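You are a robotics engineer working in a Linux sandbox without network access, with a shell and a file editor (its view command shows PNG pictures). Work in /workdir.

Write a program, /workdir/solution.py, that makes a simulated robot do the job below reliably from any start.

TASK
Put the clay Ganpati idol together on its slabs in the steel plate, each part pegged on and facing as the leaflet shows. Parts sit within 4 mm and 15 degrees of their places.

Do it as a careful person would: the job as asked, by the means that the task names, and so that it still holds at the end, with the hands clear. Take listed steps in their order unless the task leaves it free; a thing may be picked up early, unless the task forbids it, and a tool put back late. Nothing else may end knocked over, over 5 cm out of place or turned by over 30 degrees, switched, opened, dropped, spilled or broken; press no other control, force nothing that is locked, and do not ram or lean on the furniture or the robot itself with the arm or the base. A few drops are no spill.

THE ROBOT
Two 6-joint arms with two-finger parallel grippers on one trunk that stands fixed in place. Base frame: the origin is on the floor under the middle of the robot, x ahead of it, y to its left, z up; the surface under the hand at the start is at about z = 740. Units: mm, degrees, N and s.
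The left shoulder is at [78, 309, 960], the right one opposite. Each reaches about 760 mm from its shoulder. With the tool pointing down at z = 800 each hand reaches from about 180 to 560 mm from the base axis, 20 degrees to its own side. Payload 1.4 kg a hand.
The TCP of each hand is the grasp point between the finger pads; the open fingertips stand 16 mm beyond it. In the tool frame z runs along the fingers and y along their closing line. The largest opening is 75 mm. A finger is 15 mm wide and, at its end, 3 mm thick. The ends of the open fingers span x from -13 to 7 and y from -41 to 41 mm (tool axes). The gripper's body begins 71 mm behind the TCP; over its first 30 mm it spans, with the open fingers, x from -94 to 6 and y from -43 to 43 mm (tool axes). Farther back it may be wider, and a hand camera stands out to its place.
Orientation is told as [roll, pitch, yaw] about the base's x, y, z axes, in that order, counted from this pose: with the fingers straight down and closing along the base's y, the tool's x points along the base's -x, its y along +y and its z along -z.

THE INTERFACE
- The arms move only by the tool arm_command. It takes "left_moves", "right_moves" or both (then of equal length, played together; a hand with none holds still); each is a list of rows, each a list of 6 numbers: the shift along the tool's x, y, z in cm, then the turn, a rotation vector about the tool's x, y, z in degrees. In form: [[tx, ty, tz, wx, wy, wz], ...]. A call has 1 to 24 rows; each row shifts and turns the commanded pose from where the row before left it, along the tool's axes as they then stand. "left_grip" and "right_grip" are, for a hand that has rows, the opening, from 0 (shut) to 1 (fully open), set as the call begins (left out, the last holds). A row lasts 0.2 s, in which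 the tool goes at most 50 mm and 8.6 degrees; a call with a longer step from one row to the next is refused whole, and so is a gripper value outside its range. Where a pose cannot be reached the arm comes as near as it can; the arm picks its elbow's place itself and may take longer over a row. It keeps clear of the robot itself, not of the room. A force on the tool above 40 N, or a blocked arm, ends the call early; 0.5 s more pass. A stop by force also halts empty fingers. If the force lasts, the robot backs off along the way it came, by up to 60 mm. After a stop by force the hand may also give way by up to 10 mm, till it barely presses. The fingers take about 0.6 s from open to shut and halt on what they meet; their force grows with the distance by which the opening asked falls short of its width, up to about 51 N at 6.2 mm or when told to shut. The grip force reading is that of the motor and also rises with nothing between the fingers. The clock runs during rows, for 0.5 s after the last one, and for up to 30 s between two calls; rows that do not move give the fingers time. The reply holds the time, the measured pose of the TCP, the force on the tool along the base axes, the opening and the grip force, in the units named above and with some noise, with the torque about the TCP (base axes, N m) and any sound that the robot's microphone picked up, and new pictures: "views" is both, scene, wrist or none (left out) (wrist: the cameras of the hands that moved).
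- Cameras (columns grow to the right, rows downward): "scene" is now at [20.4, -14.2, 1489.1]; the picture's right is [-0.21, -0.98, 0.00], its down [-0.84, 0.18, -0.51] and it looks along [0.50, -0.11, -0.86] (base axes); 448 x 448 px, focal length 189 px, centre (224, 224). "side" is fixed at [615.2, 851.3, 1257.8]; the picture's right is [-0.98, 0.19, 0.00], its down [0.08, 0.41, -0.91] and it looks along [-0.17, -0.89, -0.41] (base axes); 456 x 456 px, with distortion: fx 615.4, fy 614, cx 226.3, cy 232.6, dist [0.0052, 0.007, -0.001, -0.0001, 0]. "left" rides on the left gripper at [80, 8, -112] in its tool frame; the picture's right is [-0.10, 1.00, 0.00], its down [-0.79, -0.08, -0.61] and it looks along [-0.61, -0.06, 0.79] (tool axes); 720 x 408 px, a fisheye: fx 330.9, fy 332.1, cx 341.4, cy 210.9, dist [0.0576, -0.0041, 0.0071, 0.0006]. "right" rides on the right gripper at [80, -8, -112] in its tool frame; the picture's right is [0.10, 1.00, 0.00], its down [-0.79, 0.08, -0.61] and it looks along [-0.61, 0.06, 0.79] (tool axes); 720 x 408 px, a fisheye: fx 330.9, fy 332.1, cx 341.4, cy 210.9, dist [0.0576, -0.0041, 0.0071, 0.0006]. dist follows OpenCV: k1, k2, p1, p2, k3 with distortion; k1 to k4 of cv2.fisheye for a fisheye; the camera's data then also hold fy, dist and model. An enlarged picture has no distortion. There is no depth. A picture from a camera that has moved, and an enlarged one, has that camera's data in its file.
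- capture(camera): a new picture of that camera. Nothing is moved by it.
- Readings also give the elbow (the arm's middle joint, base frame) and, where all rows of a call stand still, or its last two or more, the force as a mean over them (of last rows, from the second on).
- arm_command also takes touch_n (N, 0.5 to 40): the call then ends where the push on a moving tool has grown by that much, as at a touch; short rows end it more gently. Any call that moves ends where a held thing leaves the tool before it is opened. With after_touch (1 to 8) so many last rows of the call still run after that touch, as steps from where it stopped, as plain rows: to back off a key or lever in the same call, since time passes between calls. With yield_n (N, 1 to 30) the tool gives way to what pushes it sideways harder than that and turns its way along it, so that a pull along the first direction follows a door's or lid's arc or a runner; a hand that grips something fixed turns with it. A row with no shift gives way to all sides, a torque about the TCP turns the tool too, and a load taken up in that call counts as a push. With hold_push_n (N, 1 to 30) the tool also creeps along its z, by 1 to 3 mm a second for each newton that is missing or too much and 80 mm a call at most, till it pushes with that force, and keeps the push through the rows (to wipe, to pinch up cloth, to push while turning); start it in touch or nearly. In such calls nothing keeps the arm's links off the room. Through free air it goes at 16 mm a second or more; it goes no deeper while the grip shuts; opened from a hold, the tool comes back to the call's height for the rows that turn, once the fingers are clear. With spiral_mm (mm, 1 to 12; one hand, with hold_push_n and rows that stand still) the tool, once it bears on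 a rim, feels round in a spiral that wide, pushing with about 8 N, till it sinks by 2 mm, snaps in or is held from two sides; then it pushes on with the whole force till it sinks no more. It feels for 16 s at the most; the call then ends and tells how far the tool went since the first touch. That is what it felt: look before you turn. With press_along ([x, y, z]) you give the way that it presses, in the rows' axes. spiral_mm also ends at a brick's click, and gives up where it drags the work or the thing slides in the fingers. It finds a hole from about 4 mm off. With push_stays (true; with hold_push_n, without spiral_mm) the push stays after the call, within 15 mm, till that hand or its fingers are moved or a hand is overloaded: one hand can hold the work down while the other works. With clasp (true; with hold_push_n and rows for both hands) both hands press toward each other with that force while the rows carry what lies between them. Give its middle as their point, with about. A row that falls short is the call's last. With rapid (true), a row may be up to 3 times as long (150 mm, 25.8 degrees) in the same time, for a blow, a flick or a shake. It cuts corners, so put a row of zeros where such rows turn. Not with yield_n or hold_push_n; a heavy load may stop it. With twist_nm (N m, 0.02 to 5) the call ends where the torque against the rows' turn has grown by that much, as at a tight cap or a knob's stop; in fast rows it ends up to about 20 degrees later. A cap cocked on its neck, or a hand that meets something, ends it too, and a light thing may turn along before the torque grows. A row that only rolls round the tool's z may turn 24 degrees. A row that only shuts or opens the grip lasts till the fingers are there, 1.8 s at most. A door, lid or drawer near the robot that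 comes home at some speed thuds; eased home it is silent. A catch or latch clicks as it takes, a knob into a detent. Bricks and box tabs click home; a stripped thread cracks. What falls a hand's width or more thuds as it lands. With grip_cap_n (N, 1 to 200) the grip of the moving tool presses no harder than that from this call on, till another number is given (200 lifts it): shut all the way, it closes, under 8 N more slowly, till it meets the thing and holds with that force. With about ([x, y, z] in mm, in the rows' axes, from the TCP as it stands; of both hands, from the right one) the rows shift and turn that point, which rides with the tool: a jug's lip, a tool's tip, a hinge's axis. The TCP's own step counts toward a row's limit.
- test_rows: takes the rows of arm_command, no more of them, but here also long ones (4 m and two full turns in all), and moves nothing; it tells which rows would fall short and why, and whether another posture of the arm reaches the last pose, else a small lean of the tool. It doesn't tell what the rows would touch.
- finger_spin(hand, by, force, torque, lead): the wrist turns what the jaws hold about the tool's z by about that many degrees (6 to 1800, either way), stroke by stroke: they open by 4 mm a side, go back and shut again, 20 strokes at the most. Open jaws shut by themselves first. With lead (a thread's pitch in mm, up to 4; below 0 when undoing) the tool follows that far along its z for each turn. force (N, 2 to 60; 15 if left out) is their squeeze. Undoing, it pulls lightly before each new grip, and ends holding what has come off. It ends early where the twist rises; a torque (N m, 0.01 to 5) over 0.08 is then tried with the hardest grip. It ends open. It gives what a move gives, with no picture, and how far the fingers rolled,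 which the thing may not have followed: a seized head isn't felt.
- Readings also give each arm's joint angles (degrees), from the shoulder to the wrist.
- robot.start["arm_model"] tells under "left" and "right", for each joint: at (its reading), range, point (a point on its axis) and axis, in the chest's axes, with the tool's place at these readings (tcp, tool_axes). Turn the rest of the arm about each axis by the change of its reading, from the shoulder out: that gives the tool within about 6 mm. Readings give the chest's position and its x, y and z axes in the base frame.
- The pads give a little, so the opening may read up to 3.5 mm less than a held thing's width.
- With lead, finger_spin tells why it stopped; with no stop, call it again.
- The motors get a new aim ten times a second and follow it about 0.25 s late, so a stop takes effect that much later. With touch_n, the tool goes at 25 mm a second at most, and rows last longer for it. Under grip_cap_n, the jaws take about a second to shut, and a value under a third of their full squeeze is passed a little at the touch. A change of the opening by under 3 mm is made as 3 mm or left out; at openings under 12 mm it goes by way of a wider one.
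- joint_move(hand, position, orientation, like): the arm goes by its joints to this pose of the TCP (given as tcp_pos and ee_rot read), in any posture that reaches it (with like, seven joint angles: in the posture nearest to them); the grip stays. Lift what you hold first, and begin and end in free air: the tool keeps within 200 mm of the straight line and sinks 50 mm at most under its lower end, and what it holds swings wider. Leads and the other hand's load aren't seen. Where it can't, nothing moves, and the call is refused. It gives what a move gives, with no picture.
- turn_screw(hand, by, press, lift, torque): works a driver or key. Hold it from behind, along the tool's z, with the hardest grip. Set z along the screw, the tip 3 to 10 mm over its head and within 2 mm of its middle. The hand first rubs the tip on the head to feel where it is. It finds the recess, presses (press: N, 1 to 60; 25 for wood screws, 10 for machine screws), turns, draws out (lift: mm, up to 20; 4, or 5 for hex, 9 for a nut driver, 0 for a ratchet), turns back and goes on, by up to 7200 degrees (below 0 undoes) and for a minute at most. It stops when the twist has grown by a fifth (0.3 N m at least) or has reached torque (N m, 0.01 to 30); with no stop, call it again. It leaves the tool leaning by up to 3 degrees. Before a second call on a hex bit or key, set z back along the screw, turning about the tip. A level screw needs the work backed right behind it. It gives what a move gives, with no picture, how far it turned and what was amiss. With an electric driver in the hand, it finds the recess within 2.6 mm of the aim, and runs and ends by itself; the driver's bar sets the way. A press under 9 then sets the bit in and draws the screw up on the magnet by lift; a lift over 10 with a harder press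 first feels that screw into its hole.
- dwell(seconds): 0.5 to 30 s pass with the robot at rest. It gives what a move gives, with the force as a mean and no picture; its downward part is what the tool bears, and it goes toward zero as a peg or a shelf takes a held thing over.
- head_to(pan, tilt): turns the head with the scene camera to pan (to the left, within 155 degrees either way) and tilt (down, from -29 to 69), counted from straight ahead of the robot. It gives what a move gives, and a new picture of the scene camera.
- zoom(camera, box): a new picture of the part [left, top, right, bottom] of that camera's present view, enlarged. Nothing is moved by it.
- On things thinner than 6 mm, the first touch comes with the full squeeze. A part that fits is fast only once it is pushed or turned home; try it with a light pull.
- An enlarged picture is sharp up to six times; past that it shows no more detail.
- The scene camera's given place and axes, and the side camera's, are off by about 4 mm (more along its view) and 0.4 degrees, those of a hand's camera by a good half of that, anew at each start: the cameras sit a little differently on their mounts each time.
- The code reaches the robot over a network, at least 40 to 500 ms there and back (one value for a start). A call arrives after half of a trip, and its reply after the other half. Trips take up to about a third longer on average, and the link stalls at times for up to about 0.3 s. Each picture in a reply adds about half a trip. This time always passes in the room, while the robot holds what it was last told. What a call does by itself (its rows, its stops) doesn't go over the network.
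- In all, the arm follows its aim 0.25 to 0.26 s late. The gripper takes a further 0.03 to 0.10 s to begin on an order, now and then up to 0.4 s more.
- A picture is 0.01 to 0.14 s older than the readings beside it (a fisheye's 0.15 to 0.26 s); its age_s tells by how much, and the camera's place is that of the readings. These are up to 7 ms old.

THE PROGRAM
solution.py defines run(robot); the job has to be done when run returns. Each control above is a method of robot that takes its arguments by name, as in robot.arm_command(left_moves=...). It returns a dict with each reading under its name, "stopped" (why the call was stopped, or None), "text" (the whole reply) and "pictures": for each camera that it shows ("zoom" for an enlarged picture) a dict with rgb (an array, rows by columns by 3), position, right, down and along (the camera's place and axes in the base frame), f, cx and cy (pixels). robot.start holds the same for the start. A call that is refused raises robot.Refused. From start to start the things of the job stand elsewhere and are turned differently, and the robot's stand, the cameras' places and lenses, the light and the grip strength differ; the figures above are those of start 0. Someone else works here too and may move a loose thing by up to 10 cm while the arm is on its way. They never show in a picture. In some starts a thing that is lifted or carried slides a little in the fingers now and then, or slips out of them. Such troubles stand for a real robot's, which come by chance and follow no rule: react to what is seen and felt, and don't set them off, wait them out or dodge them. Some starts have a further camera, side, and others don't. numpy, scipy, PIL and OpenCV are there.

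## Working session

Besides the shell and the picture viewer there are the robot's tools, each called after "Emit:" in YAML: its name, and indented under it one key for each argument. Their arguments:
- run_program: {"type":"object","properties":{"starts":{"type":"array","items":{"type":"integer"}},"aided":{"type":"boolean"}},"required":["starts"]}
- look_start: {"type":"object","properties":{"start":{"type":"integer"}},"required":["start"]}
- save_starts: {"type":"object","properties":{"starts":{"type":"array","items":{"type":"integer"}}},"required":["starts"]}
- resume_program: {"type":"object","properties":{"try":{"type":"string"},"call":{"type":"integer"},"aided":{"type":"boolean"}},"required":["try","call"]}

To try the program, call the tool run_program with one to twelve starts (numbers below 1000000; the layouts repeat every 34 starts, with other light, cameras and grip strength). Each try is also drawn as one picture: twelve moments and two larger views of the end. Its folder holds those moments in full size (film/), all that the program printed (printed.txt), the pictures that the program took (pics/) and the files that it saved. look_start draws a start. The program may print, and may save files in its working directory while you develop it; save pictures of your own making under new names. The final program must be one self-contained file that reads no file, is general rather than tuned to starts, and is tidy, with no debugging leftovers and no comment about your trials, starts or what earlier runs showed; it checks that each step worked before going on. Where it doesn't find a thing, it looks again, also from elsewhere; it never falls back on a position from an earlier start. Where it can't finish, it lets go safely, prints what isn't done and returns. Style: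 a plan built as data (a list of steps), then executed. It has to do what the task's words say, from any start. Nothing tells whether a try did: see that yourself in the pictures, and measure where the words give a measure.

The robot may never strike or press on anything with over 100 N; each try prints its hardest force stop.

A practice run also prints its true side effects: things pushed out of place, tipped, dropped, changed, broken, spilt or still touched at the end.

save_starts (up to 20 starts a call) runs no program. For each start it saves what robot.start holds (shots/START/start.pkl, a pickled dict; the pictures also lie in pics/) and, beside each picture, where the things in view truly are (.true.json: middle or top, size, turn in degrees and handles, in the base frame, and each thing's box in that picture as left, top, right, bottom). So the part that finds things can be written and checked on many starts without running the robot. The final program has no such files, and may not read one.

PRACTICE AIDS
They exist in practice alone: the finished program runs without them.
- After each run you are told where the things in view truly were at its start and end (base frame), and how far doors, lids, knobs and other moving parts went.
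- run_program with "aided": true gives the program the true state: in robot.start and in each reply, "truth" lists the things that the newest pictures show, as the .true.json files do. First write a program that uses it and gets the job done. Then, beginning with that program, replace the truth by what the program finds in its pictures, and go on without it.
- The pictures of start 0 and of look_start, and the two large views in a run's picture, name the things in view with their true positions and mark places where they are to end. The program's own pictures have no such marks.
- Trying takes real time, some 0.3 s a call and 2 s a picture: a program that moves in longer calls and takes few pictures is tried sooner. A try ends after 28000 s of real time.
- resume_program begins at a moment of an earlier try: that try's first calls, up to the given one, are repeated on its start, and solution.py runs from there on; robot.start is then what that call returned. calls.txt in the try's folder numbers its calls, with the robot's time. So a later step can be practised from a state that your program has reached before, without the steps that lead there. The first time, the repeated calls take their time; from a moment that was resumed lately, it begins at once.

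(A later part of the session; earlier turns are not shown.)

```bash
cd /workdir && cat src/72_looking.py src/48_survey.py
```

```text
# ======================================================================== finding out where things are

NEIGHBOURHOOD = 95.0


def is_gone(share, length):
    """Whether so little of an outline is borne out that the thing can't be there."""
    return share < 0.3 and length > 40


class Scout:
    """Keeps the room up to date with the cameras."""

    def __init__(self, rig):
        self.rig, self.robot, self.scene_error, self.inspected = rig, rig.robot, np.eye(4), []

    @property
    def room(self):
        return self.rig.room

    def overview(self, pan=-10, tilt=58):
        """The table as the scene camera shows it with the empty arms out of the way."""
        for arm in self.rig.arms:
            self.rig.step_aside(arm)
        whole = View.of(self.robot.head_to(pan=pan, tilt=tilt)['pictures']['scene'])
        uv = whole.project([(x, y, TABLE) for x in range(180, 860, 20) for y in range(-760, 560, 20)])
        tiles, side = [], 75
        for top in np.arange(uv[:, 1].min(), uv[:, 1].max() - 12, 62):
            u = uv[(uv[:, 1] >= top) & (uv[:, 1] < top + side), 0]
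            for left in np.linspace(u.min(), u.max() - side, int(np.ceil((np.ptp(u) - side) / 64)) + 1):
                corner = np.clip([left, top], 0, len(whole.rgb) - side).astype(int)
                reply = self.robot.zoom(camera='scene', box=[*corner.tolist(), *(corner + side).tolist()])
                tiles.append(View.of(reply['pictures']['zoom']))
        plan = mosaic(tiles, whole, (150, -800), (930, 620))
        plan.T = self.scene_error @ plan.T
        return plan

    def locate_slabs(self):
        """An overview that shows the slabs, and their pose."""
        for pan, tilt in ((-10, 58), (-22, 52), (2, 62)):
            plan = self.overview(pan, tilt)
            base = find_base(plan)
            if base is not None:
                error = pose(p=(base[:3, 3] - plan.eye) * (TABLE - base[2, 3]) / (base[2, 3] - plan.eye[2]))
                return plan, base, error
        raise Trouble('the slabs are not to be seen')

    def survey(self):
        """Finds the slabs, the furniture and the parts roughly, from above."""
        plan, base, error = self.locate_slabs()
        self.scene_error, plan.T, base = error @ self.scene_error, error @ plan.T, error @ base
        self.rig.room, self.rig.doubt = Room(base, *find_furniture(plan, base)), 18
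        self.guess(plan, False)

    def guess(self, plan, in_plate):
        """Puts what an overview shows in the place of earlier guesses, as far as it explains the clay there."""
        def shows(piece, known):
            region = silhouette(piece, plan)
            return not region.any() or unexplained(plan, known)[region].mean() > 0.3

        room, earlier = self.room, self.room.loose
        room.loose = [piece for piece in earlier if piece.sure and shows(piece, [])]
        room.loose += recognise(plan, self.missing(), room.pieces(), room.levels,
                                lambda at: room.on_table(at) and (in_plate or not room.in_plate(at)))
        room.loose += [piece for piece in earlier if piece not in room.loose and shows(piece, room.pieces())]
        keep('plan', plan, room)  # dev

    def missing(self):
        """The kinds of the parts that are neither seated, nor held, nor surely found."""
        kinds = [step.kind for step in PLAN if step.name not in self.room.seated]
        for piece in [arm.load for arm in self.rig.arms if arm.load] + [piece for piece in self.room.loose if piece.sure]:
            if piece.kind in kinds:
                kinds.remove(piece.kind)
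        return kinds

    def calibrate(self):
        """Learns the arms' errors from the pegs of the bare slabs, seen in many postures."""
        rig, base, sightings = self.rig, self.room.base, []
        for arm in rig.arms:
            visited, seen = [arm.q], 0
            while seen < 10 and len(visited) < 20:
                rig.visit(arm, rig.vantages(arm, apply(base, BASE_PEGS), (200, 400), (25, 88),
                                            lambda ways, q: -cdist(q, visited).min(1) / 20))
                visited.append(arm.q)
                view = arm.look(base[:3, 3] + 25 * Z, 130)
                match = match_base_pegs(view, base, 50)
                if match:
                    sightings.append(Sighting(view, arm.posture, *match))
                    seen += 1
            rig.step_aside(arm)
        models = {arm.hand: arm.model for arm in rig.arms}
        misses = calibrate(sightings, models, base)[1] if sightings else []
        sightings = [sighting for sighting, miss in zip(sightings, misses) if miss < 2.5]
        if min(sum(sighting.view.hand == hand for sighting in sightings) for hand in HANDS) < 5:
            raise Trouble('the pegs on the slabs do not show well enough')
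        found, misses = calibrate(sightings, models, base)
        log('calibrated', misses, (found - base)[:3, 3])  # dev
        self.room.move(found @ inv(base))
        self.scene_error, rig.doubt = found @ inv(base) @ self.scene_error, 0

    def take_vantage(self, arm, centre, pieces, earlier, ranges=(220, 340), elevations=(20, 85)):
        """Brings a camera to see a place or the pieces there from another side than earlier pictures did."""
        def dislike(ways, _):
            return 8 * np.maximum(ways @ sides.T - 0.4, 0).max(1, initial=0) + 3 * (ways[:, 2] - 0.75) ** 2

        sides = np.reshape([unit(view.eye - centre) for view in earlier], (-1, 3))
        points = centre + 15 * np.r_[bearing(np.arange(0, 360, 90), 0), [Z]]
        if norm((arm.other.tool[:3, 3] - centre)[:2]) < 260:
            self.rig.step_aside(arm.other)
        self.rig.visit(arm, self.rig.vantages(arm, points, ranges, elevations, dislike, pieces))

    def inspect(self, centre, pieces=()):
        """Looks at a place closely and brings the loose parts there up to date; gives those, and the pictures."""
        def near(at, radius=0.0):
            return (norm((at - centre)[:2]) < NEIGHBOURHOOD + 0.3 * radius and room.on_table(at)
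                    and all(view.shows(view.project(at), 0.5 * radius * view.scale(at)) for view in views))

        arm = min((arm for arm in self.rig.arms if not arm.load), key=lambda arm: norm(centre - SHOULDER[arm.hand]))
        room, views = self.room, []
        for _ in range(2):
            self.take_vantage(arm, centre, pieces, views)
            views.append(arm.look(centre, 135))
        if room.in_plate(centre):
            self.fit_idol([view.facing(centre, 135, 2) for view in views], centre, 8)
        expected = [piece for piece in room.loose if piece in pieces or near(piece.centre, piece.radius)]
        found = [piece for piece in sorted(expected, key=lambda piece: -piece.share) if self.confirm(piece, views)]
        unseated = [step.kind for step in PLAN if step.name not in room.seated]
        for view in views:
            for piece in recognise(view.facing(centre, 135, 1.6), unseated, room.pieces(), room.levels, near):
                expected.append(piece)
                room.loose.append(piece)
                if self.confirm(piece, views):
                    found.append(piece)
                    alike = [other for other in room.loose if other.sure and other.kind is piece.kind]
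                    for other in alike if len(alike) > unseated.count(piece.kind) else []:
                        other.sure = other in found
        for piece in expected:
            if piece not in found and not self.is_bare(piece, views):
                room.loose.append(piece)
        self.inspected.append(centre)
        return found, views

    def is_bare(self, piece, views):
        """Whether pictures show a piece's place, and no clay there but that of other parts."""
        known, clay = self.room.pieces(), []
        for view in close_ups(piece, views):
            points, normals = piece.rim(view.eye, [*known, *view.hidden_by], 2, view)
            if len(points):
                clay += list(sample(unexplained(view, known), view.project(points - 3 * normals)[None])[0])
        under_others = any(other.distance(piece.centre[None])[0] < 5 for other in known)
        return np.mean(clay) < 0.2 if len(clay) > piece.radius else under_others

    def confirm(self, piece, views):
        """Makes sure of a loose piece from close pictures, or strikes it off."""
        known = self.room.pieces(piece)
        seen = tested([piece], close_ups(piece, views), known)[0] if piece.sure else piece
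        if not piece.sure or seen.share < piece.share - 0.12:
            seen = identify(piece, views, known, self.room.levels)
        log('seen', piece.kind.shape.__name__, piece.sure, round(seen.share, 2), seen.centre - piece.centre)  # dev
        keep('confirm', seen, views, known)  # dev
        piece.sure = seen.share > 0.62
        if piece.sure:
            piece.T, piece.share = seen.T, seen.share
        else:
            self.room.loose.remove(piece)
        return piece.sure

    def find(self, kind, seat):
        """The loose part of a kind that lies nearest to a seat, as close pictures have just shown it, and those."""
        looked = []
        for search in (list, self.look_over, lambda: self.unseen_places(looked[:1])):
            places, before = search(), len(looked)
            while True:
                likely = sorted((piece for piece in self.room.loose if piece.kind is kind
                                 and all(norm(piece.centre - centre) > 25 for centre in looked[before:])),
                                key=lambda piece: norm(piece.centre - seat) - 300 * piece.sure)[:1]
                if not likely and not places:
                    break
                centre = likely[0].centre if likely else places.pop(0)
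                looked += [centre] * len(likely)
                with contextlib.suppress(OutOfReach):
                    found, views = self.inspect(centre, likely)
                    for piece in found:
                        if piece.kind is kind and (piece in likely or norm(piece.centre - centre) < 25):
                            return piece, views
        raise Lost('it is nowhere to be seen')

    def look_over(self):
        """Renews the guesses from a new overview; gives their places."""
        self.guess(self.overview(), True)
        return [piece.centre for piece in sorted(self.room.loose, key=lambda piece: piece.share) if not piece.sure]

    def unseen_places(self, last_seen):
        """Places all over the table: first those round where a part was last seen, or else on the boards."""
        room = self.room
        places = np.array([(room.base[0, 3] + ahead, y, BOARD)
                           for ahead in range(-190, 280, 115) for y in range(-690, 500, 115)])
        places = places[room.on_table(places)]
        if last_seen:
            return list(places[np.argsort(norm(places - last_seen[0]))])
        ranks = np.min([np.maximum(board.distance(places), 0) for board in room.levels], 0)
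        ranks += 300 * room.in_plate(places) + 300 * (cdist(places, [*self.inspected, Z]).min(1) < 50)
        return list(places[np.argsort(ranks)])

    def fit_idol(self, views, pivot, reach, doubted=(), holder=None):
        """Fits the seated parts and a holder's load to pictures, in the first one's reckoning; gives their shares."""
        room, idol = self.room, loosely(np.eye(4), pivot, (0.4, 0.4, 0.7), reach / 3)
        things = {}
        for name, piece in room.seated.items():
            play = (0, 0) if name == 'slabs' else ((2, 2, 6), 1.2) if name in doubted else ((0.8, 0.8, 2), 0.4)
            things[name] = piece.solid, (*idol, *loosely(piece.T, apply(piece.T, piece.kind.hole), *play))
        if holder:
            things['load'] = holder.load.solid, (holder.tool, *loosely(holder.load.T, (0, 0, 4), (2, 4, 2), (2, 1, 2)))
        shots = [Shot(view, () if view is views[0] else loosely(view.T, pivot, 0.4, reach / 2), things, room.loose)
                 for view in views]
        for shot in shots if reach > 4 else []:
            slide([shot], shot.camera[1] if shot is not shots[0] else idol[1], reach)
        fit(shots, (3, 2.5, 2, 1.3, 0.9, 0.9))
        log('fitted', 'idol', idol[1].x, 'cam', *(shot.camera[1].x[3:] for shot in shots[1:]),  # dev
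            *((name, things[name][1][-2].x) for name in (['load'] if holder else [*doubted][-1:])))  # dev
        keep('observe', shots)  # dev
        for name, piece in room.seated.items():
            piece.T = end_of(things[name][1])
        if holder:
            holder.load.T = inv(holder.tool) @ end_of(things['load'][1])
        return {name: agreement(shots, name) for name in things}

    def review(self, doubted, may_have_moved=True):
        """Looks at the idol from several sides; gives the shares of its parts."""
        room = self.room
        centre, views = apply(room.base, (0, 0, 60)), []
        for arm in self.rig.arms:
            for _ in range(0 if arm.load else 3 if arm.other.load else 2):
                self.take_vantage(arm, centre, list(room.seated.values()), views, (260, 380), (12, 60))
                views.append(arm.look(centre, 135, 2))
        shares = self.fit_idol(views, centre, 8, doubted)
        if may_have_moved and shares['slabs'][0] < 0.35:
            _, base, error = self.locate_slabs()
            room.move_idol(error @ base)
            return self.review(doubted, False)
        room.level()
        return shares
# ======================================================================== what stands on the table

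BOARD = TABLE + 12


@dataclass(eq=False)
class Box:
    T: np.ndarray
    half: np.ndarray

    @property
    def centre(self):
        return self.T[:3, 3]

    @property
    def radius(self):
        return norm(self.half)

    @classmethod
    def standing(cls, centre, size, yaw, top):
        return cls(pose(rot(Z, yaw), (*centre, top - 100)), np.array([size[0] / 2, size[1] / 2, 100]))

    def distance(self, points):
        return block((points - self.T[:3, 3]) @ self.T[:3, :3], 0, self.half)


def level_at(boards, points):
    """The height of the table, or of the last of the boards, under points."""
    level = np.full(np.shape(points)[:-1], TABLE)
    for board in boards:
        level[board.distance(points * np.array([1, 1, 0]) + Z * TABLE) < 0] = board.centre[2] + board.half[2]
    return level


def blobs(mask, least):
    """The connected pieces of a mask that have so many pixels at least, the largest first."""
    _, labels, stats, _ = cv2.connectedComponentsWithStats(np.uint8(mask))
    sizes = stats[:, cv2.CC_STAT_AREA]
    return (labels == k for k in np.argsort(-sizes) if k and sizes[k] >= least)


def pixels_of(mask):
    return np.argwhere(mask)[:, ::-1] + 0.5


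def grown(mask, pixels):
    """A mask widened, or narrowed by a negative number."""
    disc = cv2.getStructuringElement(cv2.MORPH_ELLIPSE, (2 * int(abs(pixels) + 0.5) + 1,) * 2)
    return (cv2.dilate if pixels > 0 else cv2.erode)(np.uint8(mask), disc) > 0


def marked(view, uv):
    mask = np.zeros(view.rgb.shape[:2], bool)
    mask[tuple(uv[view.shows(uv, 0)].astype(int).T[::-1])] = True
    return mask


def silhouette(body, view, margin=0.0):
    mask, scale = marked(view, view.project(apply(body.T, body.solid.points))), view.scale(body.centre)
    return grown(grown(mask, (margin + 1) * scale), -scale) if mask.any() else mask


def mosaic(tiles, whole, low, high):
    """Enlarged pictures from one eye, matched in brightness to the whole one, as one that looks straight down."""
    eye, scale = whole.eye, 1.2
    size = np.int32(scale * np.subtract(high, low))
    plan = View(np.zeros((*size, 3), np.uint8), pose(frame(-Z, -Y), eye), scale * (eye[2] - TABLE),
                scale * (np.array(high) - eye[:2])[::-1])
    total, weights = np.zeros((*size, 3), np.float32), np.full((*size, 1), 1e-6, np.float32)
    for tile in tiles:
        height, width = tile.rgb.shape[:2]
        uv = np.dstack(np.meshgrid(np.linspace(20, width - 20, 25), np.linspace(20, height - 20, 25)))
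        gain = np.median((sample(whole.rgb, whole.project(eye + 500 * tile.rays(uv))) + 1.0) / (sample(tile.rgb, uv) + 1.0),
                         (0, 1))
        weight = plan.repaint(tile, np.float32(np.outer(np.hanning(height), np.hanning(width)) ** 2))[..., None]
        total += plan.repaint(tile) * np.float32(gain) * weight
        weights += weight
    total /= weights
    plan.rgb = np.uint8(np.minimum(total * (165 / np.percentile(total[::8, ::8].mean(2), 70)), 255))
    return plan


def find_base(plan):
    """The slabs' pose: they are the largest oblong of clay. Its height tells by how much the camera's is off."""
    found = []
    for blob in itertools.islice(blobs(grown(grown(plan.clay > 0.5, 8), -8), 15000), 4):
        centre, size, yaw = cv2.minAreaRect(np.float32(plan.on_level(pixels_of(blob), TABLE + 15)[:, :2]))
        if 140 < min(size) and max(size) < 260:
            close = plan.facing(np.array([*centre, TABLE]), 170, 1.3)
            for half_turn in (0, 180):
                T = pose(rot(Z, yaw + half_turn + 90 * (size[0] < size[1])), (*centre, TABLE))
                chain = loosely(T, T[:3, 3], (0, 0, 8), (15, 15, 7))
                shots = [Shot(close, (), {SLABS: (SLABS.solid, chain)})]
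                slide(shots, chain[1], (20, 20, 0))
                fit(shots, (6, 5, 4, 3, 2, 1.5), 2.5)
                found.append((agreement(shots, SLABS)[0], end_of(chain)))
                log('base', found[-1][0], found[-1][1][:3, 3])  # dev
    share, T = max(found, key=lambda entry: entry[0], default=(0, None))
    return T if share > 0.3 else None


def find_furniture(plan, base):
    """The boards, and boxes round what else is in the way: pegs and post on the boards, cloth, pots, the leaflet."""
    def footprint(mask, level):
        return cv2.minAreaRect(np.float32(plan.on_level(pixels_of(mask), level)[:, :2]))

    r, g, b = np.moveaxis(np.log(cv2.GaussianBlur(plan.rgb, (0, 0), 1) + np.float32(8)), 2, 0)
    clay = grown(plan.clay > 0.5, 3)
    plate = cv2.circle(np.zeros(clay.shape, np.uint8), np.int32(plan.project(base[:3, 3] + 12 * Z)), 190, 1, -1) > 0
    ground = np.median((r - g)[plan.rgb.any(2) & (r > 4.6)])
    ruddy = grown(grown((r - g > ground + 0.2) & ~plate, -2), 2)
    boards, others, on_board = [], [], np.zeros(clay.shape, np.uint8)
    for blob in blobs(grown(grown(ruddy, 5), -5), 1500):
        centre, size, yaw = footprint(blob, BOARD - 4)
        if min(size) > 120 and blob.sum() > 0.7 * 1.44 * size[0] * size[1] and np.median((g - b)[blob]) > 0.12:
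            boards.append(Box.standing(centre, size, yaw, BOARD))
            cv2.fillConvexPoly(on_board, cv2.convexHull(np.int32(pixels_of(blob))), 1)
        elif min(size) > 35 and centre[0] > base[0, 3] - 200:
            others.append(Box.standing(*footprint(blob, TABLE + 10), TABLE + 55))
    tan = grown(on_board, -3) & ~clay & (g - b > 0.25) & (g > np.median(g[on_board > 0]) + 0.2) & ~ruddy
    for blob in blobs(tan, 15):
        points = plan.on_level(pixels_of(blob), BOARD)[:, :2]
        away = unit(points.mean(0) - plan.eye[:2])
        foot = points[points @ away < (points @ away).min() + 6].mean(0)
        tall = blob.sum() > 250
        others.append(Box.standing(foot + 10 * away * tall, (26, 26) if tall else (6, 6), np.degrees(np.arctan2(*base[1::-1, 0])),
                                   BOARD + (84 if tall else 12)))
    ink = cv2.morphologyEx(g, cv2.MORPH_BLACKHAT, np.ones((7, 7), np.uint8)) > 0.1
    ink &= ~(plate | grown(clay | ruddy | (on_board > 0) | ~plan.rgb.any(2), 7))
    return boards, [*others, find_leaflet(plan.on_level(pixels_of(ink), TABLE), base)]


def find_leaflet(ink, base):
    """A box behind the leaflet, which leans back: its foot is a long line of ink with bare table before it."""
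    found = []
    for yaw in np.arange(-24, 24, 0.5):
        T = base @ pose(rot(Z, yaw))
        cells = np.histogram2d(*apply(inv(T), ink).T[:2], (np.arange(-320, 324, 4), np.arange(110, 330, 2)))[0] > 0
        line = (cells[:, :-1] | cells[:, 1:]).sum(0)
        for k in range(12, 75):
            found.append((line[k] - 2 * line[k - 12:k - 5].mean(), T @ pose(p=(0, 111 + 2 * k, 0)), cells[:, k - 1:k + 20]))
    _, T, cells = max(found, key=lambda entry: entry[0])
    inked = np.convolve(np.minimum(cells.sum(1), 3) - 0.5, np.ones(104), 'valid')
    return Box(T @ pose(rot(X, -34), (4 * inked.argmax() - 112, -8, 0)) @ pose(p=(0, 100, 130)), np.array([228, 100, 200]))
```

```bash
cd /workdir && cat src/49_recognise.py && cat tmp/rt2.py tmp/dg.py dev/off.py tmp/ed.py mk.py dev/devrun.py
```

```text
# ======================================================================== telling the loose parts and how they lie

class Piece(Body):
    """A part at a pose. share is how much of its outline the pictures bore out; sure tells that close ones did."""

    def __init__(self, kind, T, share=0.0, worth=0.0):
        super().__init__(kind.solid, T)
        self.kind, self.share, self.worth, self.sure = kind, share, worth, False


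def set_down(kind, T, boards, way=-Z):
    """The pose moved along a way until the part rests on the table or a board."""
    points, way = apply(T, kind.solid.points[::7]), way / -way[2]
    drop = points[:, 2].min() - TABLE - 6
    for _ in range(2):
        drop = (points[:, 2] - level_at(boards, points + drop * way)).min()
    return shifted(T, drop * way)


def stood_up(R):
    return rot(np.cross(R[:, 2], Z), angle(R[:, 2], Z)) @ R


def unexplained(view, known):
    """The map of clay without what known bodies cover."""
    clay = view.clay.copy()
    for body in known:
        clay[silhouette(body, view, 1.5)] = 0
    return clay


def suggestions(view, region, kinds, boards, whole):
    """Pieces whose outline suits a region of a picture that faces it, or a part of it; the likeliest first."""
    pieces = []
    for kind in kinds:
        level = BOARD - 6 + (-kind.low[2] if kind is HALO else 0.5 * kind.solid.radius)
        scale = view.scale(view.on_level(view.c, level))
        areas = region.sum() / scale ** 2 * np.array((0.7, 1.45) if whole else (0.15, 3))
        worth, axes, uv = likenesses(kind.solid, view, scale, region, areas)
        tilts = angle(axes[:, :, 2], Z)
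        for pool, count in ((tilts < 17, 2), (tilts >= 17, 4)):
            for _ in range(count if kind.alike < ROUND else count // 2):
                if pool.any():
                    k = np.flatnonzero(pool)[worth[pool].argmax()]
                    R, centre = stood_up(axes[k]) if tilts[k] < 17 else axes[k], view.on_level(uv[k], level)
                    T = set_down(kind, pose(R, centre - R @ kind.solid.centre), boards, centre - view.eye)
                    pieces.append(Piece(kind, T, worth=worth[k] * (1.15 if tilts[k] < 17 else 1)))
                    like = angle(axes[:, :, 2], R[:, 2]) < 30
                    pool &= ~(like & ((angle(axes[:, :, 0], R[:, 0]) < 30) | (kind.alike == ROUND)))
    return sorted(pieces, key=lambda piece: -piece.worth)[:14 if whole else 24]


def tested(pieces, views, known):
    """The pieces fitted to pictures from one side or more, the one that explains them best first."""
    gains = [unexplained(view, known) - 2 * (1 - view.clay) * view.rgb.any(2) for view in views]
    results = []
    for piece in pieces:
        upright, alone = piece.T[2, 2] > 0.999, len(views) == 1
        chain = loosely(piece.T, piece.centre, (1.5, 1.5, 15) if upright else 15, (6, 6, 1.5 if alone else 3))
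        shots = [Shot(view, () if alone else loosely(view.T, piece.centre, 0, 0.8), {piece: (piece.solid, chain)}, known)
                 for view in views]
        fit(shots, np.maximum(piece.radius / np.array([9, 13, 20, 40]), [2.5, 2, 1.3, 1]), max(1.2, piece.radius / 28))
        share, length = agreement(shots, piece)
        result = Piece(piece.kind, end_of(chain), share, (share - 1) * length)
        for shot, gain in zip(shots, gains):
            scale = shot.picture.scale(pieces[0].centre)
            result.worth += gain[silhouette(result, shot.view)].sum() / scale ** 2 / 12
            if piece in shot.rims:
                outline = grown(marked(shot.view, shot.traced(piece)[2]), max(1.1, piece.radius / 28) * scale)
                result.worth += norm(shot.view.edges[outline]).sum() / scale / 2
        result.worth -= len(views) * (piece.kind is not TRUNK) * min(angle(result.T[:3, 2], Z) / 3, 14)
        results.append(result)
    return sorted(results, key=lambda piece: -piece.worth)


def recognise(view, wanted, known, boards, possible):
    """Finds loose parts of the wanted kinds in a picture, apart from known bodies, where possible(piece) holds."""
    wanted, known, found = list(wanted), list(known), []
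    for whole, least in ((True, 0.72), (False, 0.6), (False, 0.45)):
        options = []
        for blob in blobs(grown(grown(unexplained(view, known) > 0.5, -2), 2), 60) if wanted else ():
            uv = pixels_of(blob)
            centre = view.on_level((uv.min(0) + uv.max(0)) / 2, BOARD + 10)
            size = norm(uv.max(0) - uv.min(0)) / 2 / view.scale(centre)
            if 7 < size < 240 and possible(centre):
                close = view.facing(centre, size + 25, 1.6)
                region = close.repaint(view, np.uint8(blob)) > 0
                likely = tested(suggestions(close, region, dict.fromkeys(wanted), boards, whole), [close], known)
                options.append([piece for piece in likely if piece.worth > 0.75 * likely[0].worth or not whole])
        while options := [rest for option in options if (rest := [piece for piece in option if piece.kind in wanted])]:
            best = options.pop(int(np.argmax([option[0].share for option in options])))[0]
            if best.share > least and best.worth > 0:
                wanted.remove(best.kind)
                known.append(front_kept(best, X - Z / 4))
                found.append(best)
    return found


def close_ups(piece, views):
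    return [view.facing(piece.centre, 1.15 * piece.radius + 22, np.clip(90 / piece.radius, 1.4, 2.6)) for view in views]


def identify(piece, views, known, boards):
    """The piece as close pictures from several sides show it, whichever way it was thought to lie."""
    centre, views, pieces = piece.centre, close_ups(piece, views), [piece]
    for view in views:
        near = np.zeros(view.clay.shape, np.uint8)
        cv2.circle(near, np.int32(view.c), int((piece.radius + 10) * view.scale(centre)), 1, -1)
        region = (unexplained(view, known) > 0.5) & (near > 0)
        if region.sum() > 100:
            pieces += suggestions(view, region, [piece.kind], boards, False)
    best = tested(pieces, views, known)[0]
    count = 1 if piece.kind.alike > 1 else 2 if best.share > 0.87 else 10
    axes = [R @ rot(Z, 360 * k / count) for R in (best.T[:3, :3], frame(Z, best.T[:3, 0])) for k in range(count)]
    pieces = [Piece(best.kind, pose(R, best.centre - R @ best.solid.centre)) for R in axes]
    return front_kept(tested(pieces, views, known)[0], piece.T[:3, 1])


def front_kept(piece, back):
    """The outlines of the halo and the belly don't tell their fronts; this takes their backs to point a given way."""
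    if piece.kind in (HALO, BELLY):
        turns = piece.T @ pose(rot(Z, np.arange(0, 360, 180 if piece.kind is HALO else 1)))
        piece.T = turns[(turns[:, :3, 1] @ back).argmax()]
    return piece
from rt import *
import resource
def do(A,room,st,p,keep=None,depth=0):
    L=[]; DEV.say=lambda *a:L.append(a); P=Planner(A,room,st,p,2.,keep); f=P.first_grasp(); o=''
    if f is None:
        h=P.hindrance()
        if h is None or depth>1: return 'FAIL'
        o='[%s:%s]'%(h[0].kind.shape.__name__[:5],do(A,room,[s for s in PLAN if s.kind is h[0].kind][0],h[0],h[1],depth+1))
        return o if 'FAIL' in o else o+do(A,room,st,p,keep,depth+1)
    arm,G,w=f; b=min([(c,'' if a[0]=='direct' else x[0]) for a in L for c,x in a[-1]]); o='%s%.0f%s'%(arm.hand[0].upper(),*b)
    if b[0]>30 or keep is not None:
        arm.load=Piece(p.kind,G); arm.gap=w-1.5; r=P.onward(arm); arm.load=None; arm.gap=75
        if r.action=='rest':
            p.T=r.tool@G
            if keep is None: o+='>'+(do(A,room,st,p,None,depth+1) if depth<2 else 'FAIL')
    return o
for s in map(int,sys.argv[1:]):
    room,A=world(s); out=[]; t=time.process_time()
    for st in PLAN:
        c=[p for p in room.loose if p.kind is st.kind]; p=min(c,key=lambda p:norm(p.centre-room.seat(st)[:3,3]))
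        out.append(st.kind.shape.__name__[:4]+':'+do(A,room,st,p))
        room.loose.remove(p); p.T=room.seat(st); room.seated[st.name]=p
    print(s,'%.0fs %dMB'%(time.process_time()-t,resource.getrusage(0).ru_maxrss/1024),*out,flush=True)
"""dg.py run call kindname: why a pick fails"""
import sys; sys.path.insert(0,'/workdir/dev')
from off import *
import collections
np.set_printoptions(precision=1,suppress=True,linewidth=200)
def name(o,room):
    if isinstance(o,Piece): return o.kind.shape.__name__+('*' if o in room.seated.values() else '')
    if isinstance(o,Box) and o.half[0]>500 and o.half[1]>1000: return 'table'
    if o in room.furniture: return 'furn%d'%room.furniture.index(o)
    if isinstance(o,Box): return 'board'
    return type(o).__name__
def diag(V,P,room,label):
    r,c=np.nonzero(np.isfinite(V.cost)); c0=V.cost.copy(); k=np.argsort(c0[r,c]+P.costs[c])[:400]; r,c=r[k],c[k]
    for i in range(0,len(r),50): V.check(r[i:i+50],c[i:i+50])
    ok=np.isfinite(V.cost[r,c]); why=collections.Counter()
    for i,j in list(zip(r[~ok],c[~ok]))[:60]:
        T=V.tools[i,j]; f=carried(T,finger_balls(V.widths[i,j]+V.spare)); w=carried(T,wrist_balls())
        g=[(clearance([o],f),'f:'+name(o,room)) for o in V.obstacles]+[(clearance([o],w)/2-2.2,'w:'+name(o,room)) for o in V.obstacles]
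        m=min(g,key=lambda a:a[0]); why[m[1] if m[0]<.3 else 'other']+=1
    print('  ',label,'ik',np.isfinite(c0).sum(),'ok',ok.sum(),dict(why))
    for i,j in sorted(zip(r[ok],c[ok]),key=lambda a:V.cost[a]+P.costs[a[1]])[:2]:
        G=inv(P.grasps[j]); print('      g%.1f p%.1f c%.1f'%(P.costs[j],c0[i,j],V.cost[i,j]-c0[i,j]),'tcp',G[:3,3],'y',G[:3,1],'z',G[:3,2],'w%.0f'%P.widths[j])
if __name__=='__main__':
  for a in sys.argv[1:]:
    run,n=a.split(':'); job,st=job_at(run,int(n)); room=job.room; A=job.rig.arms
    for p in [p for p in room.loose if p.kind is st.kind]:
        P=Planner(A,room,st,p,2.); print(run,st.name,p.centre,'sure',p.sure,'tilt %.0f'%angle(p.T[:3,2],Z),len(P.grasps),'low %.1f'%apply(p.T,p.solid.points)[:,2].min())
        for arm in A: diag(P.picks(arm,P.obstacles),P,room,'pick '+arm.hand)
"""Offline: job_at(run, call) restores the job as it stood at the last STATE before a call."""
import sys; sys.path.insert(0,'/workdir/dev')
from data import *
import lib, devrun
class Fake:
    Refused=RuntimeError
    def __init__(s): s.start=pickle.load(open('/workdir/shots/0/start.pkl','rb'))
def job_at(run,n):
    last=None
    with open('/workdir/runs/%s/log.pkl'%run,'rb') as f:
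        while True:
            try: e=pickle.load(f)
            except Exception: break
            if e['_n']>n: break
            if e['_name']=='state': last=e
    job=Job(Fake()); devrun.restore(lib,job,last['state']); return job,STEPS[last['step']]
lib.DEV.say=lambda *a:print(*a); lib.DEV.keep=lambda *a:None
def sub(f,a,b,n=1):
    p='/workdir/src/'+f if '/' not in f else f; s=open(p).read(); assert s.count(a)>=1,(f,a[:60]); assert n!=1 or s.count(a)==1,('many',f,a[:60]); open(p,'w').write(s.replace(a,b))
def cut(f,a,b,new):
    """replaces from a up to (not including) b; b None = end"""
    p='/workdir/src/'+f; s=open(p).read(); i=s.index(a); j=len(s) if b is None else s.index(b,i+1); open(p,'w').write(s[:i]+new+s[j:])
"""python mk.py [steps] [folder call]: builds a development solution.py with a frozen copy of the library."""
import sys,os,shutil,time
os.system('python /workdir/build.py'); name='lib_%d'%(time.time()%1e6); os.makedirs('/workdir/dev/frozen',exist_ok=True); shutil.copy('/workdir/dev/lib.py',f'/workdir/dev/frozen/{name}.py')
steps=int(sys.argv[1]) if len(sys.argv)>1 else 99; state=('/workdir/'+sys.argv[2],int(sys.argv[3])) if len(sys.argv)>3 else None
open('/workdir/solution.py','w').write(f"import sys; sys.path[:0]=['/workdir/dev','/workdir/dev/frozen']\nimport {name} as L, devrun\ndef run(robot): devrun.main(robot,L,{steps},{state})\n")
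"""Development wrapper: logs calls, keeps pictures of the fits, saves and restores the job's state."""
import sys,os,pickle,time,traceback; sys.path.insert(0,'/workdir/dev')
import numpy as np, cv2
np.set_printoptions(precision=1,suppress=True,linewidth=220)
def kname(L,solid):
    for n in 'SLABS BOLSTER BELLY RIGHT_LEG LEFT_LEG CHEST BLESSING_ARM OPEN_ARM HEAD TRUNK EAR CROWN MOUSE MODAK HALO FINGER WRIST'.split():
        if getattr(L,n).__dict__.get('solid') is solid: return n
def pv(L,v): return dict(jpg=cv2.imencode('.jpg',v.rgb,[cv2.IMWRITE_JPEG_QUALITY,96,cv2.IMWRITE_JPEG_SAMPLING_FACTOR,cv2.IMWRITE_JPEG_SAMPLING_FACTOR_444])[1],T=v.T,f=v.f,c=v.c,hand=v.hand,hidden=[(kname(L,b.solid),b.T) for b in v.hidden_by])
def pp(L,p): return p and (kname(L,p.solid),p.T,p.share,p.sure)
def up(L,t):
    if t is None: return None
    p=L.Piece(getattr(L,t[0]),t[1],t[2]); p.sure=t[3]; return p
def dump(L,job):
    r=job.room
    return dict(boards=[(b.T,b.half) for b in r.boards],furniture=[(b.T,b.half) for b in r.furniture],loose=[pp(L,p) for p in r.loose],seated={n:pp(L,p) for n,p in r.seated.items()},
        planner=job.planner and (job.planner.step.name,job.planner.lying,job.planner.detour),arms=[dict(errors=a.model.errors,mount=a.model.nominal_mount,lens=(a.lens.f,a.lens.c,a.lens.fisheye),aim=a.aim,known=a.aim_known,load=pp(L,a.load),barred=a.barred,motors=a.motors,gap=a.gap) for a in job.rig.arms],
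        scene_error=job.scout.scene_error,inspected=list(job.scout.inspected))
def restore(L,job,d):
    r=L.Room(np.eye(4),[L.Box(*b) for b in d['boards']],[L.Box(*b) for b in d['furniture']]); r.loose=[up(L,t) for t in d['loose']]; r.seated={n:up(L,t) for n,t in d['seated'].items()}; job.rig.room=r
    for a,s in zip(job.rig.arms,d['arms']):
        a.model.nominal_mount=s['mount']; a.model.set(s['errors']); a.lens=L.View(np.zeros((408,720,3),np.uint8),np.eye(4),*s['lens']); a.aim,a.aim_known,a.load,a.barred,a.motors,a.gap=s['aim'],s['known'],up(L,s['load']),s['barred'],s['motors'],s['gap']
    if job.holder and d.get('planner'): n,T,c=d['planner']; job.planner=L.Planner(job.rig.arms,r,L.STEPS[n],L.Piece(job.holder.load.kind,T),c)
    job.scout.scene_error,job.scout.inspected=d['scene_error'],d['inspected']
class Rec:
    def __init__(s,robot,L):
        s.r=robot; s.L=L; s.start=robot.start; s.Refused=robot.Refused; s.n=0; s.troubles=0; s.cap=1e9; s.last=robot.start; s.f=open('log.pkl','ab'); s.rec('start',{},robot.start); L.DEV.say=s.say; L.DEV.keep=s.keep
    def put(s,e): pickle.dump(e,s.f); s.f.flush()
    def rec(s,name,args,r):
        e={k:v for k,v in r.items() if k!='pictures' and (k!='text' or r.get('stopped') or name=='test_rows' or 'sound' in v or 'reach' in v)}; e.update(_name=name,_args=args,_n=s.n,pictures={k:{**p,'rgb':None} for k,p in r.get('pictures',{}).items()}); s.put(e)
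    def say(s,*a):
        s.troubles+=a[0]=='TROUBLE'
        with open('say.txt','a') as f: print(s.n,'t%.0f'%s.last.get('t',0),*(round(float(x),2) if isinstance(x,float) else x for x in a),file=f)
    def keep(s,what,*a):
        L=s.L; e=dict(_name=what,_n=s.n,t=s.last.get('t'))
        if what=='creep': e.update(v=a)
        elif what=='state': e.update(state=dump(L,a[0]),step=a[1].name); s.say('STATE',a[1].name,'cpu %.0f'%time.process_time())
        elif what=='plan': e.update(view=pv(L,a[0]),loose=[pp(L,p) for p in a[1].loose])
        elif what=='confirm': e.update(shots=[dict(view=pv(L,v),things={'p':pp(L,a[0])[:2]},blockers=[(kname(L,b.solid),b.T) for b in a[2]],matches={}) for v in L.close_ups(a[0],a[1])],share=a[0].share)
        else: e.update(shots=[dict(view=pv(L,sh.view),T0=sh.picture.T,things={(n if isinstance(n,str) else 'p'):(kname(L,so),L.end_of(ch)) for n,(so,ch) in sh.things.items()},
             blockers=[(kname(L,b.solid),b.T) for b in sh.blockers if b not in sh.picture.hidden_by],matches={(n if isinstance(n,str) else 'p'):m for n,m in sh.matches.items()}) for sh in a[0]])
        s.put(e)
    def __getattr__(s,name):
        def f(**a):
            if s.last.get('t',0)>s.cap or os.path.exists('/workdir/KILL'): s.say('CAP'); raise SystemExit
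            try: r=getattr(s.r,name)(**a)
            except s.Refused as e: s.say('REFUSED',name,str(e)[:200]); raise
            s.n+=1
            if 't' in r and 'left_tcp_pos' in r: s.last=r
            if r.get('stopped'): s.say('STOPPED',r['stopped'][:160])
            s.rec(name,a,r); return r
        return f
def main(robot,L,steps=99,state=None,cap=3500,troubles=9):
    r=Rec(robot,L)
    try:
        if state:
            folder,n=state; E=[]
            with open(folder+'/log.pkl','rb') as f:
                while not (E and E[-1]['_name']=='state' and E[-1]['_n']>=n): E.append(pickle.load(f))
            r.start={**robot.start,'pictures':pickle.load(open('/workdir/shots/0/start.pkl','rb'))['pictures']}
            L.Job.prepare=lambda job:restore(L,job,E[-1]['state']) or True
        go=L.Job.advance
        def limited(job,step):
            if len(job.room.seated)>steps or os.path.exists('/workdir/STOP') or r.troubles>=troubles: raise SystemExit
            go(job,step)
        L.Job.advance=limited; r.cap=r.start.get('t',0)+cap
        L.run(r)
    except SystemExit: pass
    except Exception: r.say(traceback.format_exc()); print(traceback.format_exc()[-600:])
    r.say('END cpu %.0f'%time.process_time())
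```

```bash
cd /workdir && cat tmp/cr.py tmp/j1.py dev/xp2.py dev/rec.py dev/show.py dev/say.sh; cat solution.py | head -120; cat runs/019_start8/say.txt | tail -40
```

```text
import sys; sys.path.insert(0,'dev')
from data import *
np.set_printoptions(precision=2,suppress=True,linewidth=200)
def track(L,h):
    aim=None; out=[]
    for e in L:
        if e['_name']=='joint_move' and e['_args']['hand']==h: aim=read_pose({h+'_tcp_pos':e['_args']['position'],h+'_ee_rot':e['_args']['orientation']},h)
        if e['_name']=='arm_command' and h+'_moves' in e['_args'] and aim is not None:
            for r in e['_args'][h+'_moves']: aim=aim@pose(turn(np.array(r[3:])),10*np.array(r[:3]))
            T=read_pose(e,h); out.append((e['_n'],e['t'],e['_args'][h+'_moves'],ik(h,aim)[0],ik(h,T)[0],T,aim,e))
    return out
if __name__=='__main__':
  L=load('runs/'+sys.argv[1]); O=track(L,sys.argv[2])
  for p,o in zip(O,O[1:]):
    if int(sys.argv[3])<=o[0]<=int(sys.argv[4]): print(o[0],'%.1f'%(o[1]-p[1]),len(o[2]),'daim',o[3]-p[3],'dq',o[4]-p[4],'lag',o[3]-o[4],'dp',np.round((o[5]-p[5])[:3,3],1))
import sys; sys.path.insert(0,'/workdir/dev')
from data import *
np.set_printoptions(precision=2,suppress=True,linewidth=200)
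run,h,a,b=sys.argv[1],sys.argv[2],int(sys.argv[3]),int(sys.argv[4]); aim=None
for e in load('/workdir/runs/'+run):
    if e['_n']>b: break
    if e['_name']=='joint_move' and e['_args']['hand']==h:
        aim=pose(Rotation.from_euler('xyz',e['_args']['orientation'],degrees=True).as_matrix()@DOWN,e['_args']['position'])
    if e['_name']=='arm_command' and h+'_moves' in e['_args'] and aim is not None:
        R=e['_args'][h+'_moves']
        for r in R: aim=aim@pose(turn(np.array(r[3:])),10*np.array(r[:3]))
        if e['_n']>=a:
            T=read_pose(e,h); q=ik(h,T)[0]; print(e['_n'],len(R),'q',q.round(1),'lag',ik(h,aim)[0]-q,'d',(aim-T)[:3,3].round(1),e.get('text','')[:0])
import sys,pickle,traceback; sys.path[:0]=['/workdir/dev']
import devrun, lib as L
from lib import *
def restored(robot,folder,n):
    r=devrun.Rec(robot,L); E=[]
    with open('/workdir/'+folder+'/log.pkl','rb') as f:
        while not (E and E[-1]['_name']=='state' and E[-1]['_n']>=n): E.append(pickle.load(f))
    r.start={**robot.start,'pictures':pickle.load(open('/workdir/shots/0/start.pkl','rb'))['pictures']}
    job=Job(r); devrun.restore(L,job,E[-1]['state']); return r,job
import pickle,cv2,numpy as np
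class Rec:
    """Wraps the robot and logs every call."""
    def __init__(s,robot):
        s.r=robot; s.start=robot.start; s.Refused=robot.Refused; s.n=0; s.tag=None; s.last=robot.start; s.keep('start',{},robot.start)
    def keep(s,name,args,r):
        e={k:v for k,v in r.items() if k!='pictures'}
        e['pictures']={k:{**p,'rgb':cv2.imencode('.png',p['rgb'])[1]} for k,p in r.get('pictures',{}).items()}
        e.update(_name=name,_args=args,_tag=s.tag,_n=s.n); s.put(e)
    def put(s,e):
        with open('log.pkl','ab') as f: pickle.dump(e,f)
    def mark(s,**k): s.put(dict(_name='mark',_tag=s.tag,_n=s.n,pictures={},**k))
    def say(s,*a):
        with open('say.txt','a') as f: print(s.n,'t%.0f'%s.last.get('t',0),*a,file=f)
    def __getattr__(s,name):
        def f(**a):
            r=getattr(s.r,name)(**a); s.n+=1
            if 't' in r and 'left_tcp_pos' in r: s.last=r
            s.keep(name,a,r); return r
        return f
"""python dev/show.py run n1 n2 ...: draws the fits logged at those call numbers;  c a b: creep lines"""
import sys; sys.path.insert(0,'/workdir/dev')
from data import *
import lib
def body(t): return Body(getattr(lib,t[0]).solid,t[1])
def view_of(d):
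    v=View(cv2.imdecode(d['jpg'],1),d['T'],d['f'],d['c']); v.hand=d['hand']; v.hidden_by=[body(t) for t in d['hidden']]; return v
def shot_of(s):
    sh=Shot(view_of(s['view']),(),{n:(getattr(lib,k).solid,(T,)) for n,(k,T) in s['things'].items()},[body(t) for t in s['blockers']]); sh.trace(1.5); return sh
def draw(sh,size=380):
    im=sh.picture.rgb.copy(); k=size/im.shape[1]; im=cv2.resize(im,(size,size),interpolation=cv2.INTER_AREA if k<1 else cv2.INTER_LINEAR)
    for n in sh.rims:
        _,_,uv,d=sh.traced(n); m,s=nearest_edges(sh.picture,uv,d,.9)
        for p,a in zip(uv,(s>.2)&(abs(m)<.8)): cv2.circle(im,tuple((p*k*16-8).astype(int)),10,(0,255,0) if a else (255,0,0),-1,cv2.LINE_AA,4)
    return im
def sheet(ims,cols=4,out='/workdir/tmp/a.png'):
    cols=min(cols,len(ims)); ims=ims+[ims[0]*0]*(-len(ims)%cols); cv2.imwrite(out,np.concatenate([np.concatenate(ims[i:i+cols],1) for i in range(0,len(ims),cols)])[...,::-1])
if __name__=='__main__':
    L=load('/workdir/runs/'+sys.argv[1])
    if sys.argv[2]=='c':
        for e in L:
            if e['_name']=='creep' and int(sys.argv[3])<=e['_n']<=int(sys.argv[4]): l,a,p,f=e['v']; print(e['_n'],'%.1f'%l,a,'%.1f'%p,f)
    else:
        ims=[]
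        for e in L:
            if 'shots' in e and str(e['_n']) in sys.argv[2:]:
                for s in e['shots'][-2:]: im=draw(shot_of(s)); cv2.putText(im,'%d %s'%(e['_n'],e['_name']),(4,14),0,.45,(255,255,0)); ims.append(im)
        sheet(ims)
#!/bin/bash
# say.sh run first last : lines of say.txt between two call numbers, without the fit details
awk -v a=$2 -v b=$3 '$1+0>=a && $1+0<=b' /workdir/runs/$1/say.txt | sed 's/np.float64(\([-0-9.inf]*\))/\1/g' | grep -v "${4:-fitted}" | cut -c1-150
import sys; sys.path[:0]=['/workdir/dev']
from xp2 import *
def run(robot):
    r,job=restored(robot,'runs/018_start8',169); rig=job.rig; arm=rig.arms[0]
    try:
        for tilt,roll,x in ((20,0,440),(62,0,560),(75,0,560),(88,0,560),(75,30,560),(75,-30,560),(62,45,560),(62,-45,560),(35,0,470)):
            R=rot(Z,25)@rot(Y,-tilt)@DOWN@rot(Z,roll)
            pts=np.r_[WRIST.solid.points,FINGER.solid.points+[0,10,0],(FINGER.solid.points+[0,10,0])*[1,-1,1]]
            k=(pts@R[2]).argmin(); T=pose(R,(x,530,TABLE-(pts@R[2]).min()))
            try: rig.travel(arm,arm.solve(shifted(T,22*Z))[0],20)
            except Trouble as e: print(tilt,roll,e); continue
            arm.steer(shifted(T,6*Z)); left=arm.creep(shifted(T,-30*Z),-Z,1.6,give=4); arm.settle()
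            t=arm.tool; print(tilt,roll,'model point',pts[k].round(),'stall %.1f'%(left-30),'now %.1f'%(apply(t,pts)[:,2].min()-TABLE),'tilt %.1f'%angle(t[:3,2],-Z),'tips %.1f'%(apply(t,pts[len(WRIST.solid.points):])[:,2].min()-TABLE))
            arm.steer(shifted(T,25*Z))
        room=job.room; post=[b for b in room.furniture if b.half[0]==13][0]; at=np.r_[post.T[:2,3],BOARD+52]
        R=rot(Y,-38)@DOWN; T=pose(R,at)
        rig.travel(arm,arm.solve(backed(T,60))[0],60); print('margin',arm.solve(T)[1])
        arm.look(at,70); print('creep',arm.creep(T,T[:3,2],8,give=6)); arm.look(at,70); arm.wait(3,grip=0,grip_cap_n=20); arm.wait(2); print('gap',arm.gap); arm.look(at,70); arm.wait(2,grip=arm.gap+8)
        print('shove',arm.creep(shifted(T,75*Y),Y,8,give=14),arm.force); arm.look(at+75*Y,70); arm.wait(2,grip=60); arm.steer(backed(arm.tool,60))
        plan=job.scout.overview(); cv2.imwrite('plan1.jpg',plan.rgb[...,::-1]); b,f=find_furniture(plan,room.base)
        for o in (*room.boards,*b,*f): print(o.T[:3,3].round(),o.half.round(),'%.1f'%np.degrees(np.arctan2(o.T[1,0],o.T[0,0])))
    except Exception: print(traceback.format_exc()[-700:])cat: runs/019_start8/say.txt: No such file or directory
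```

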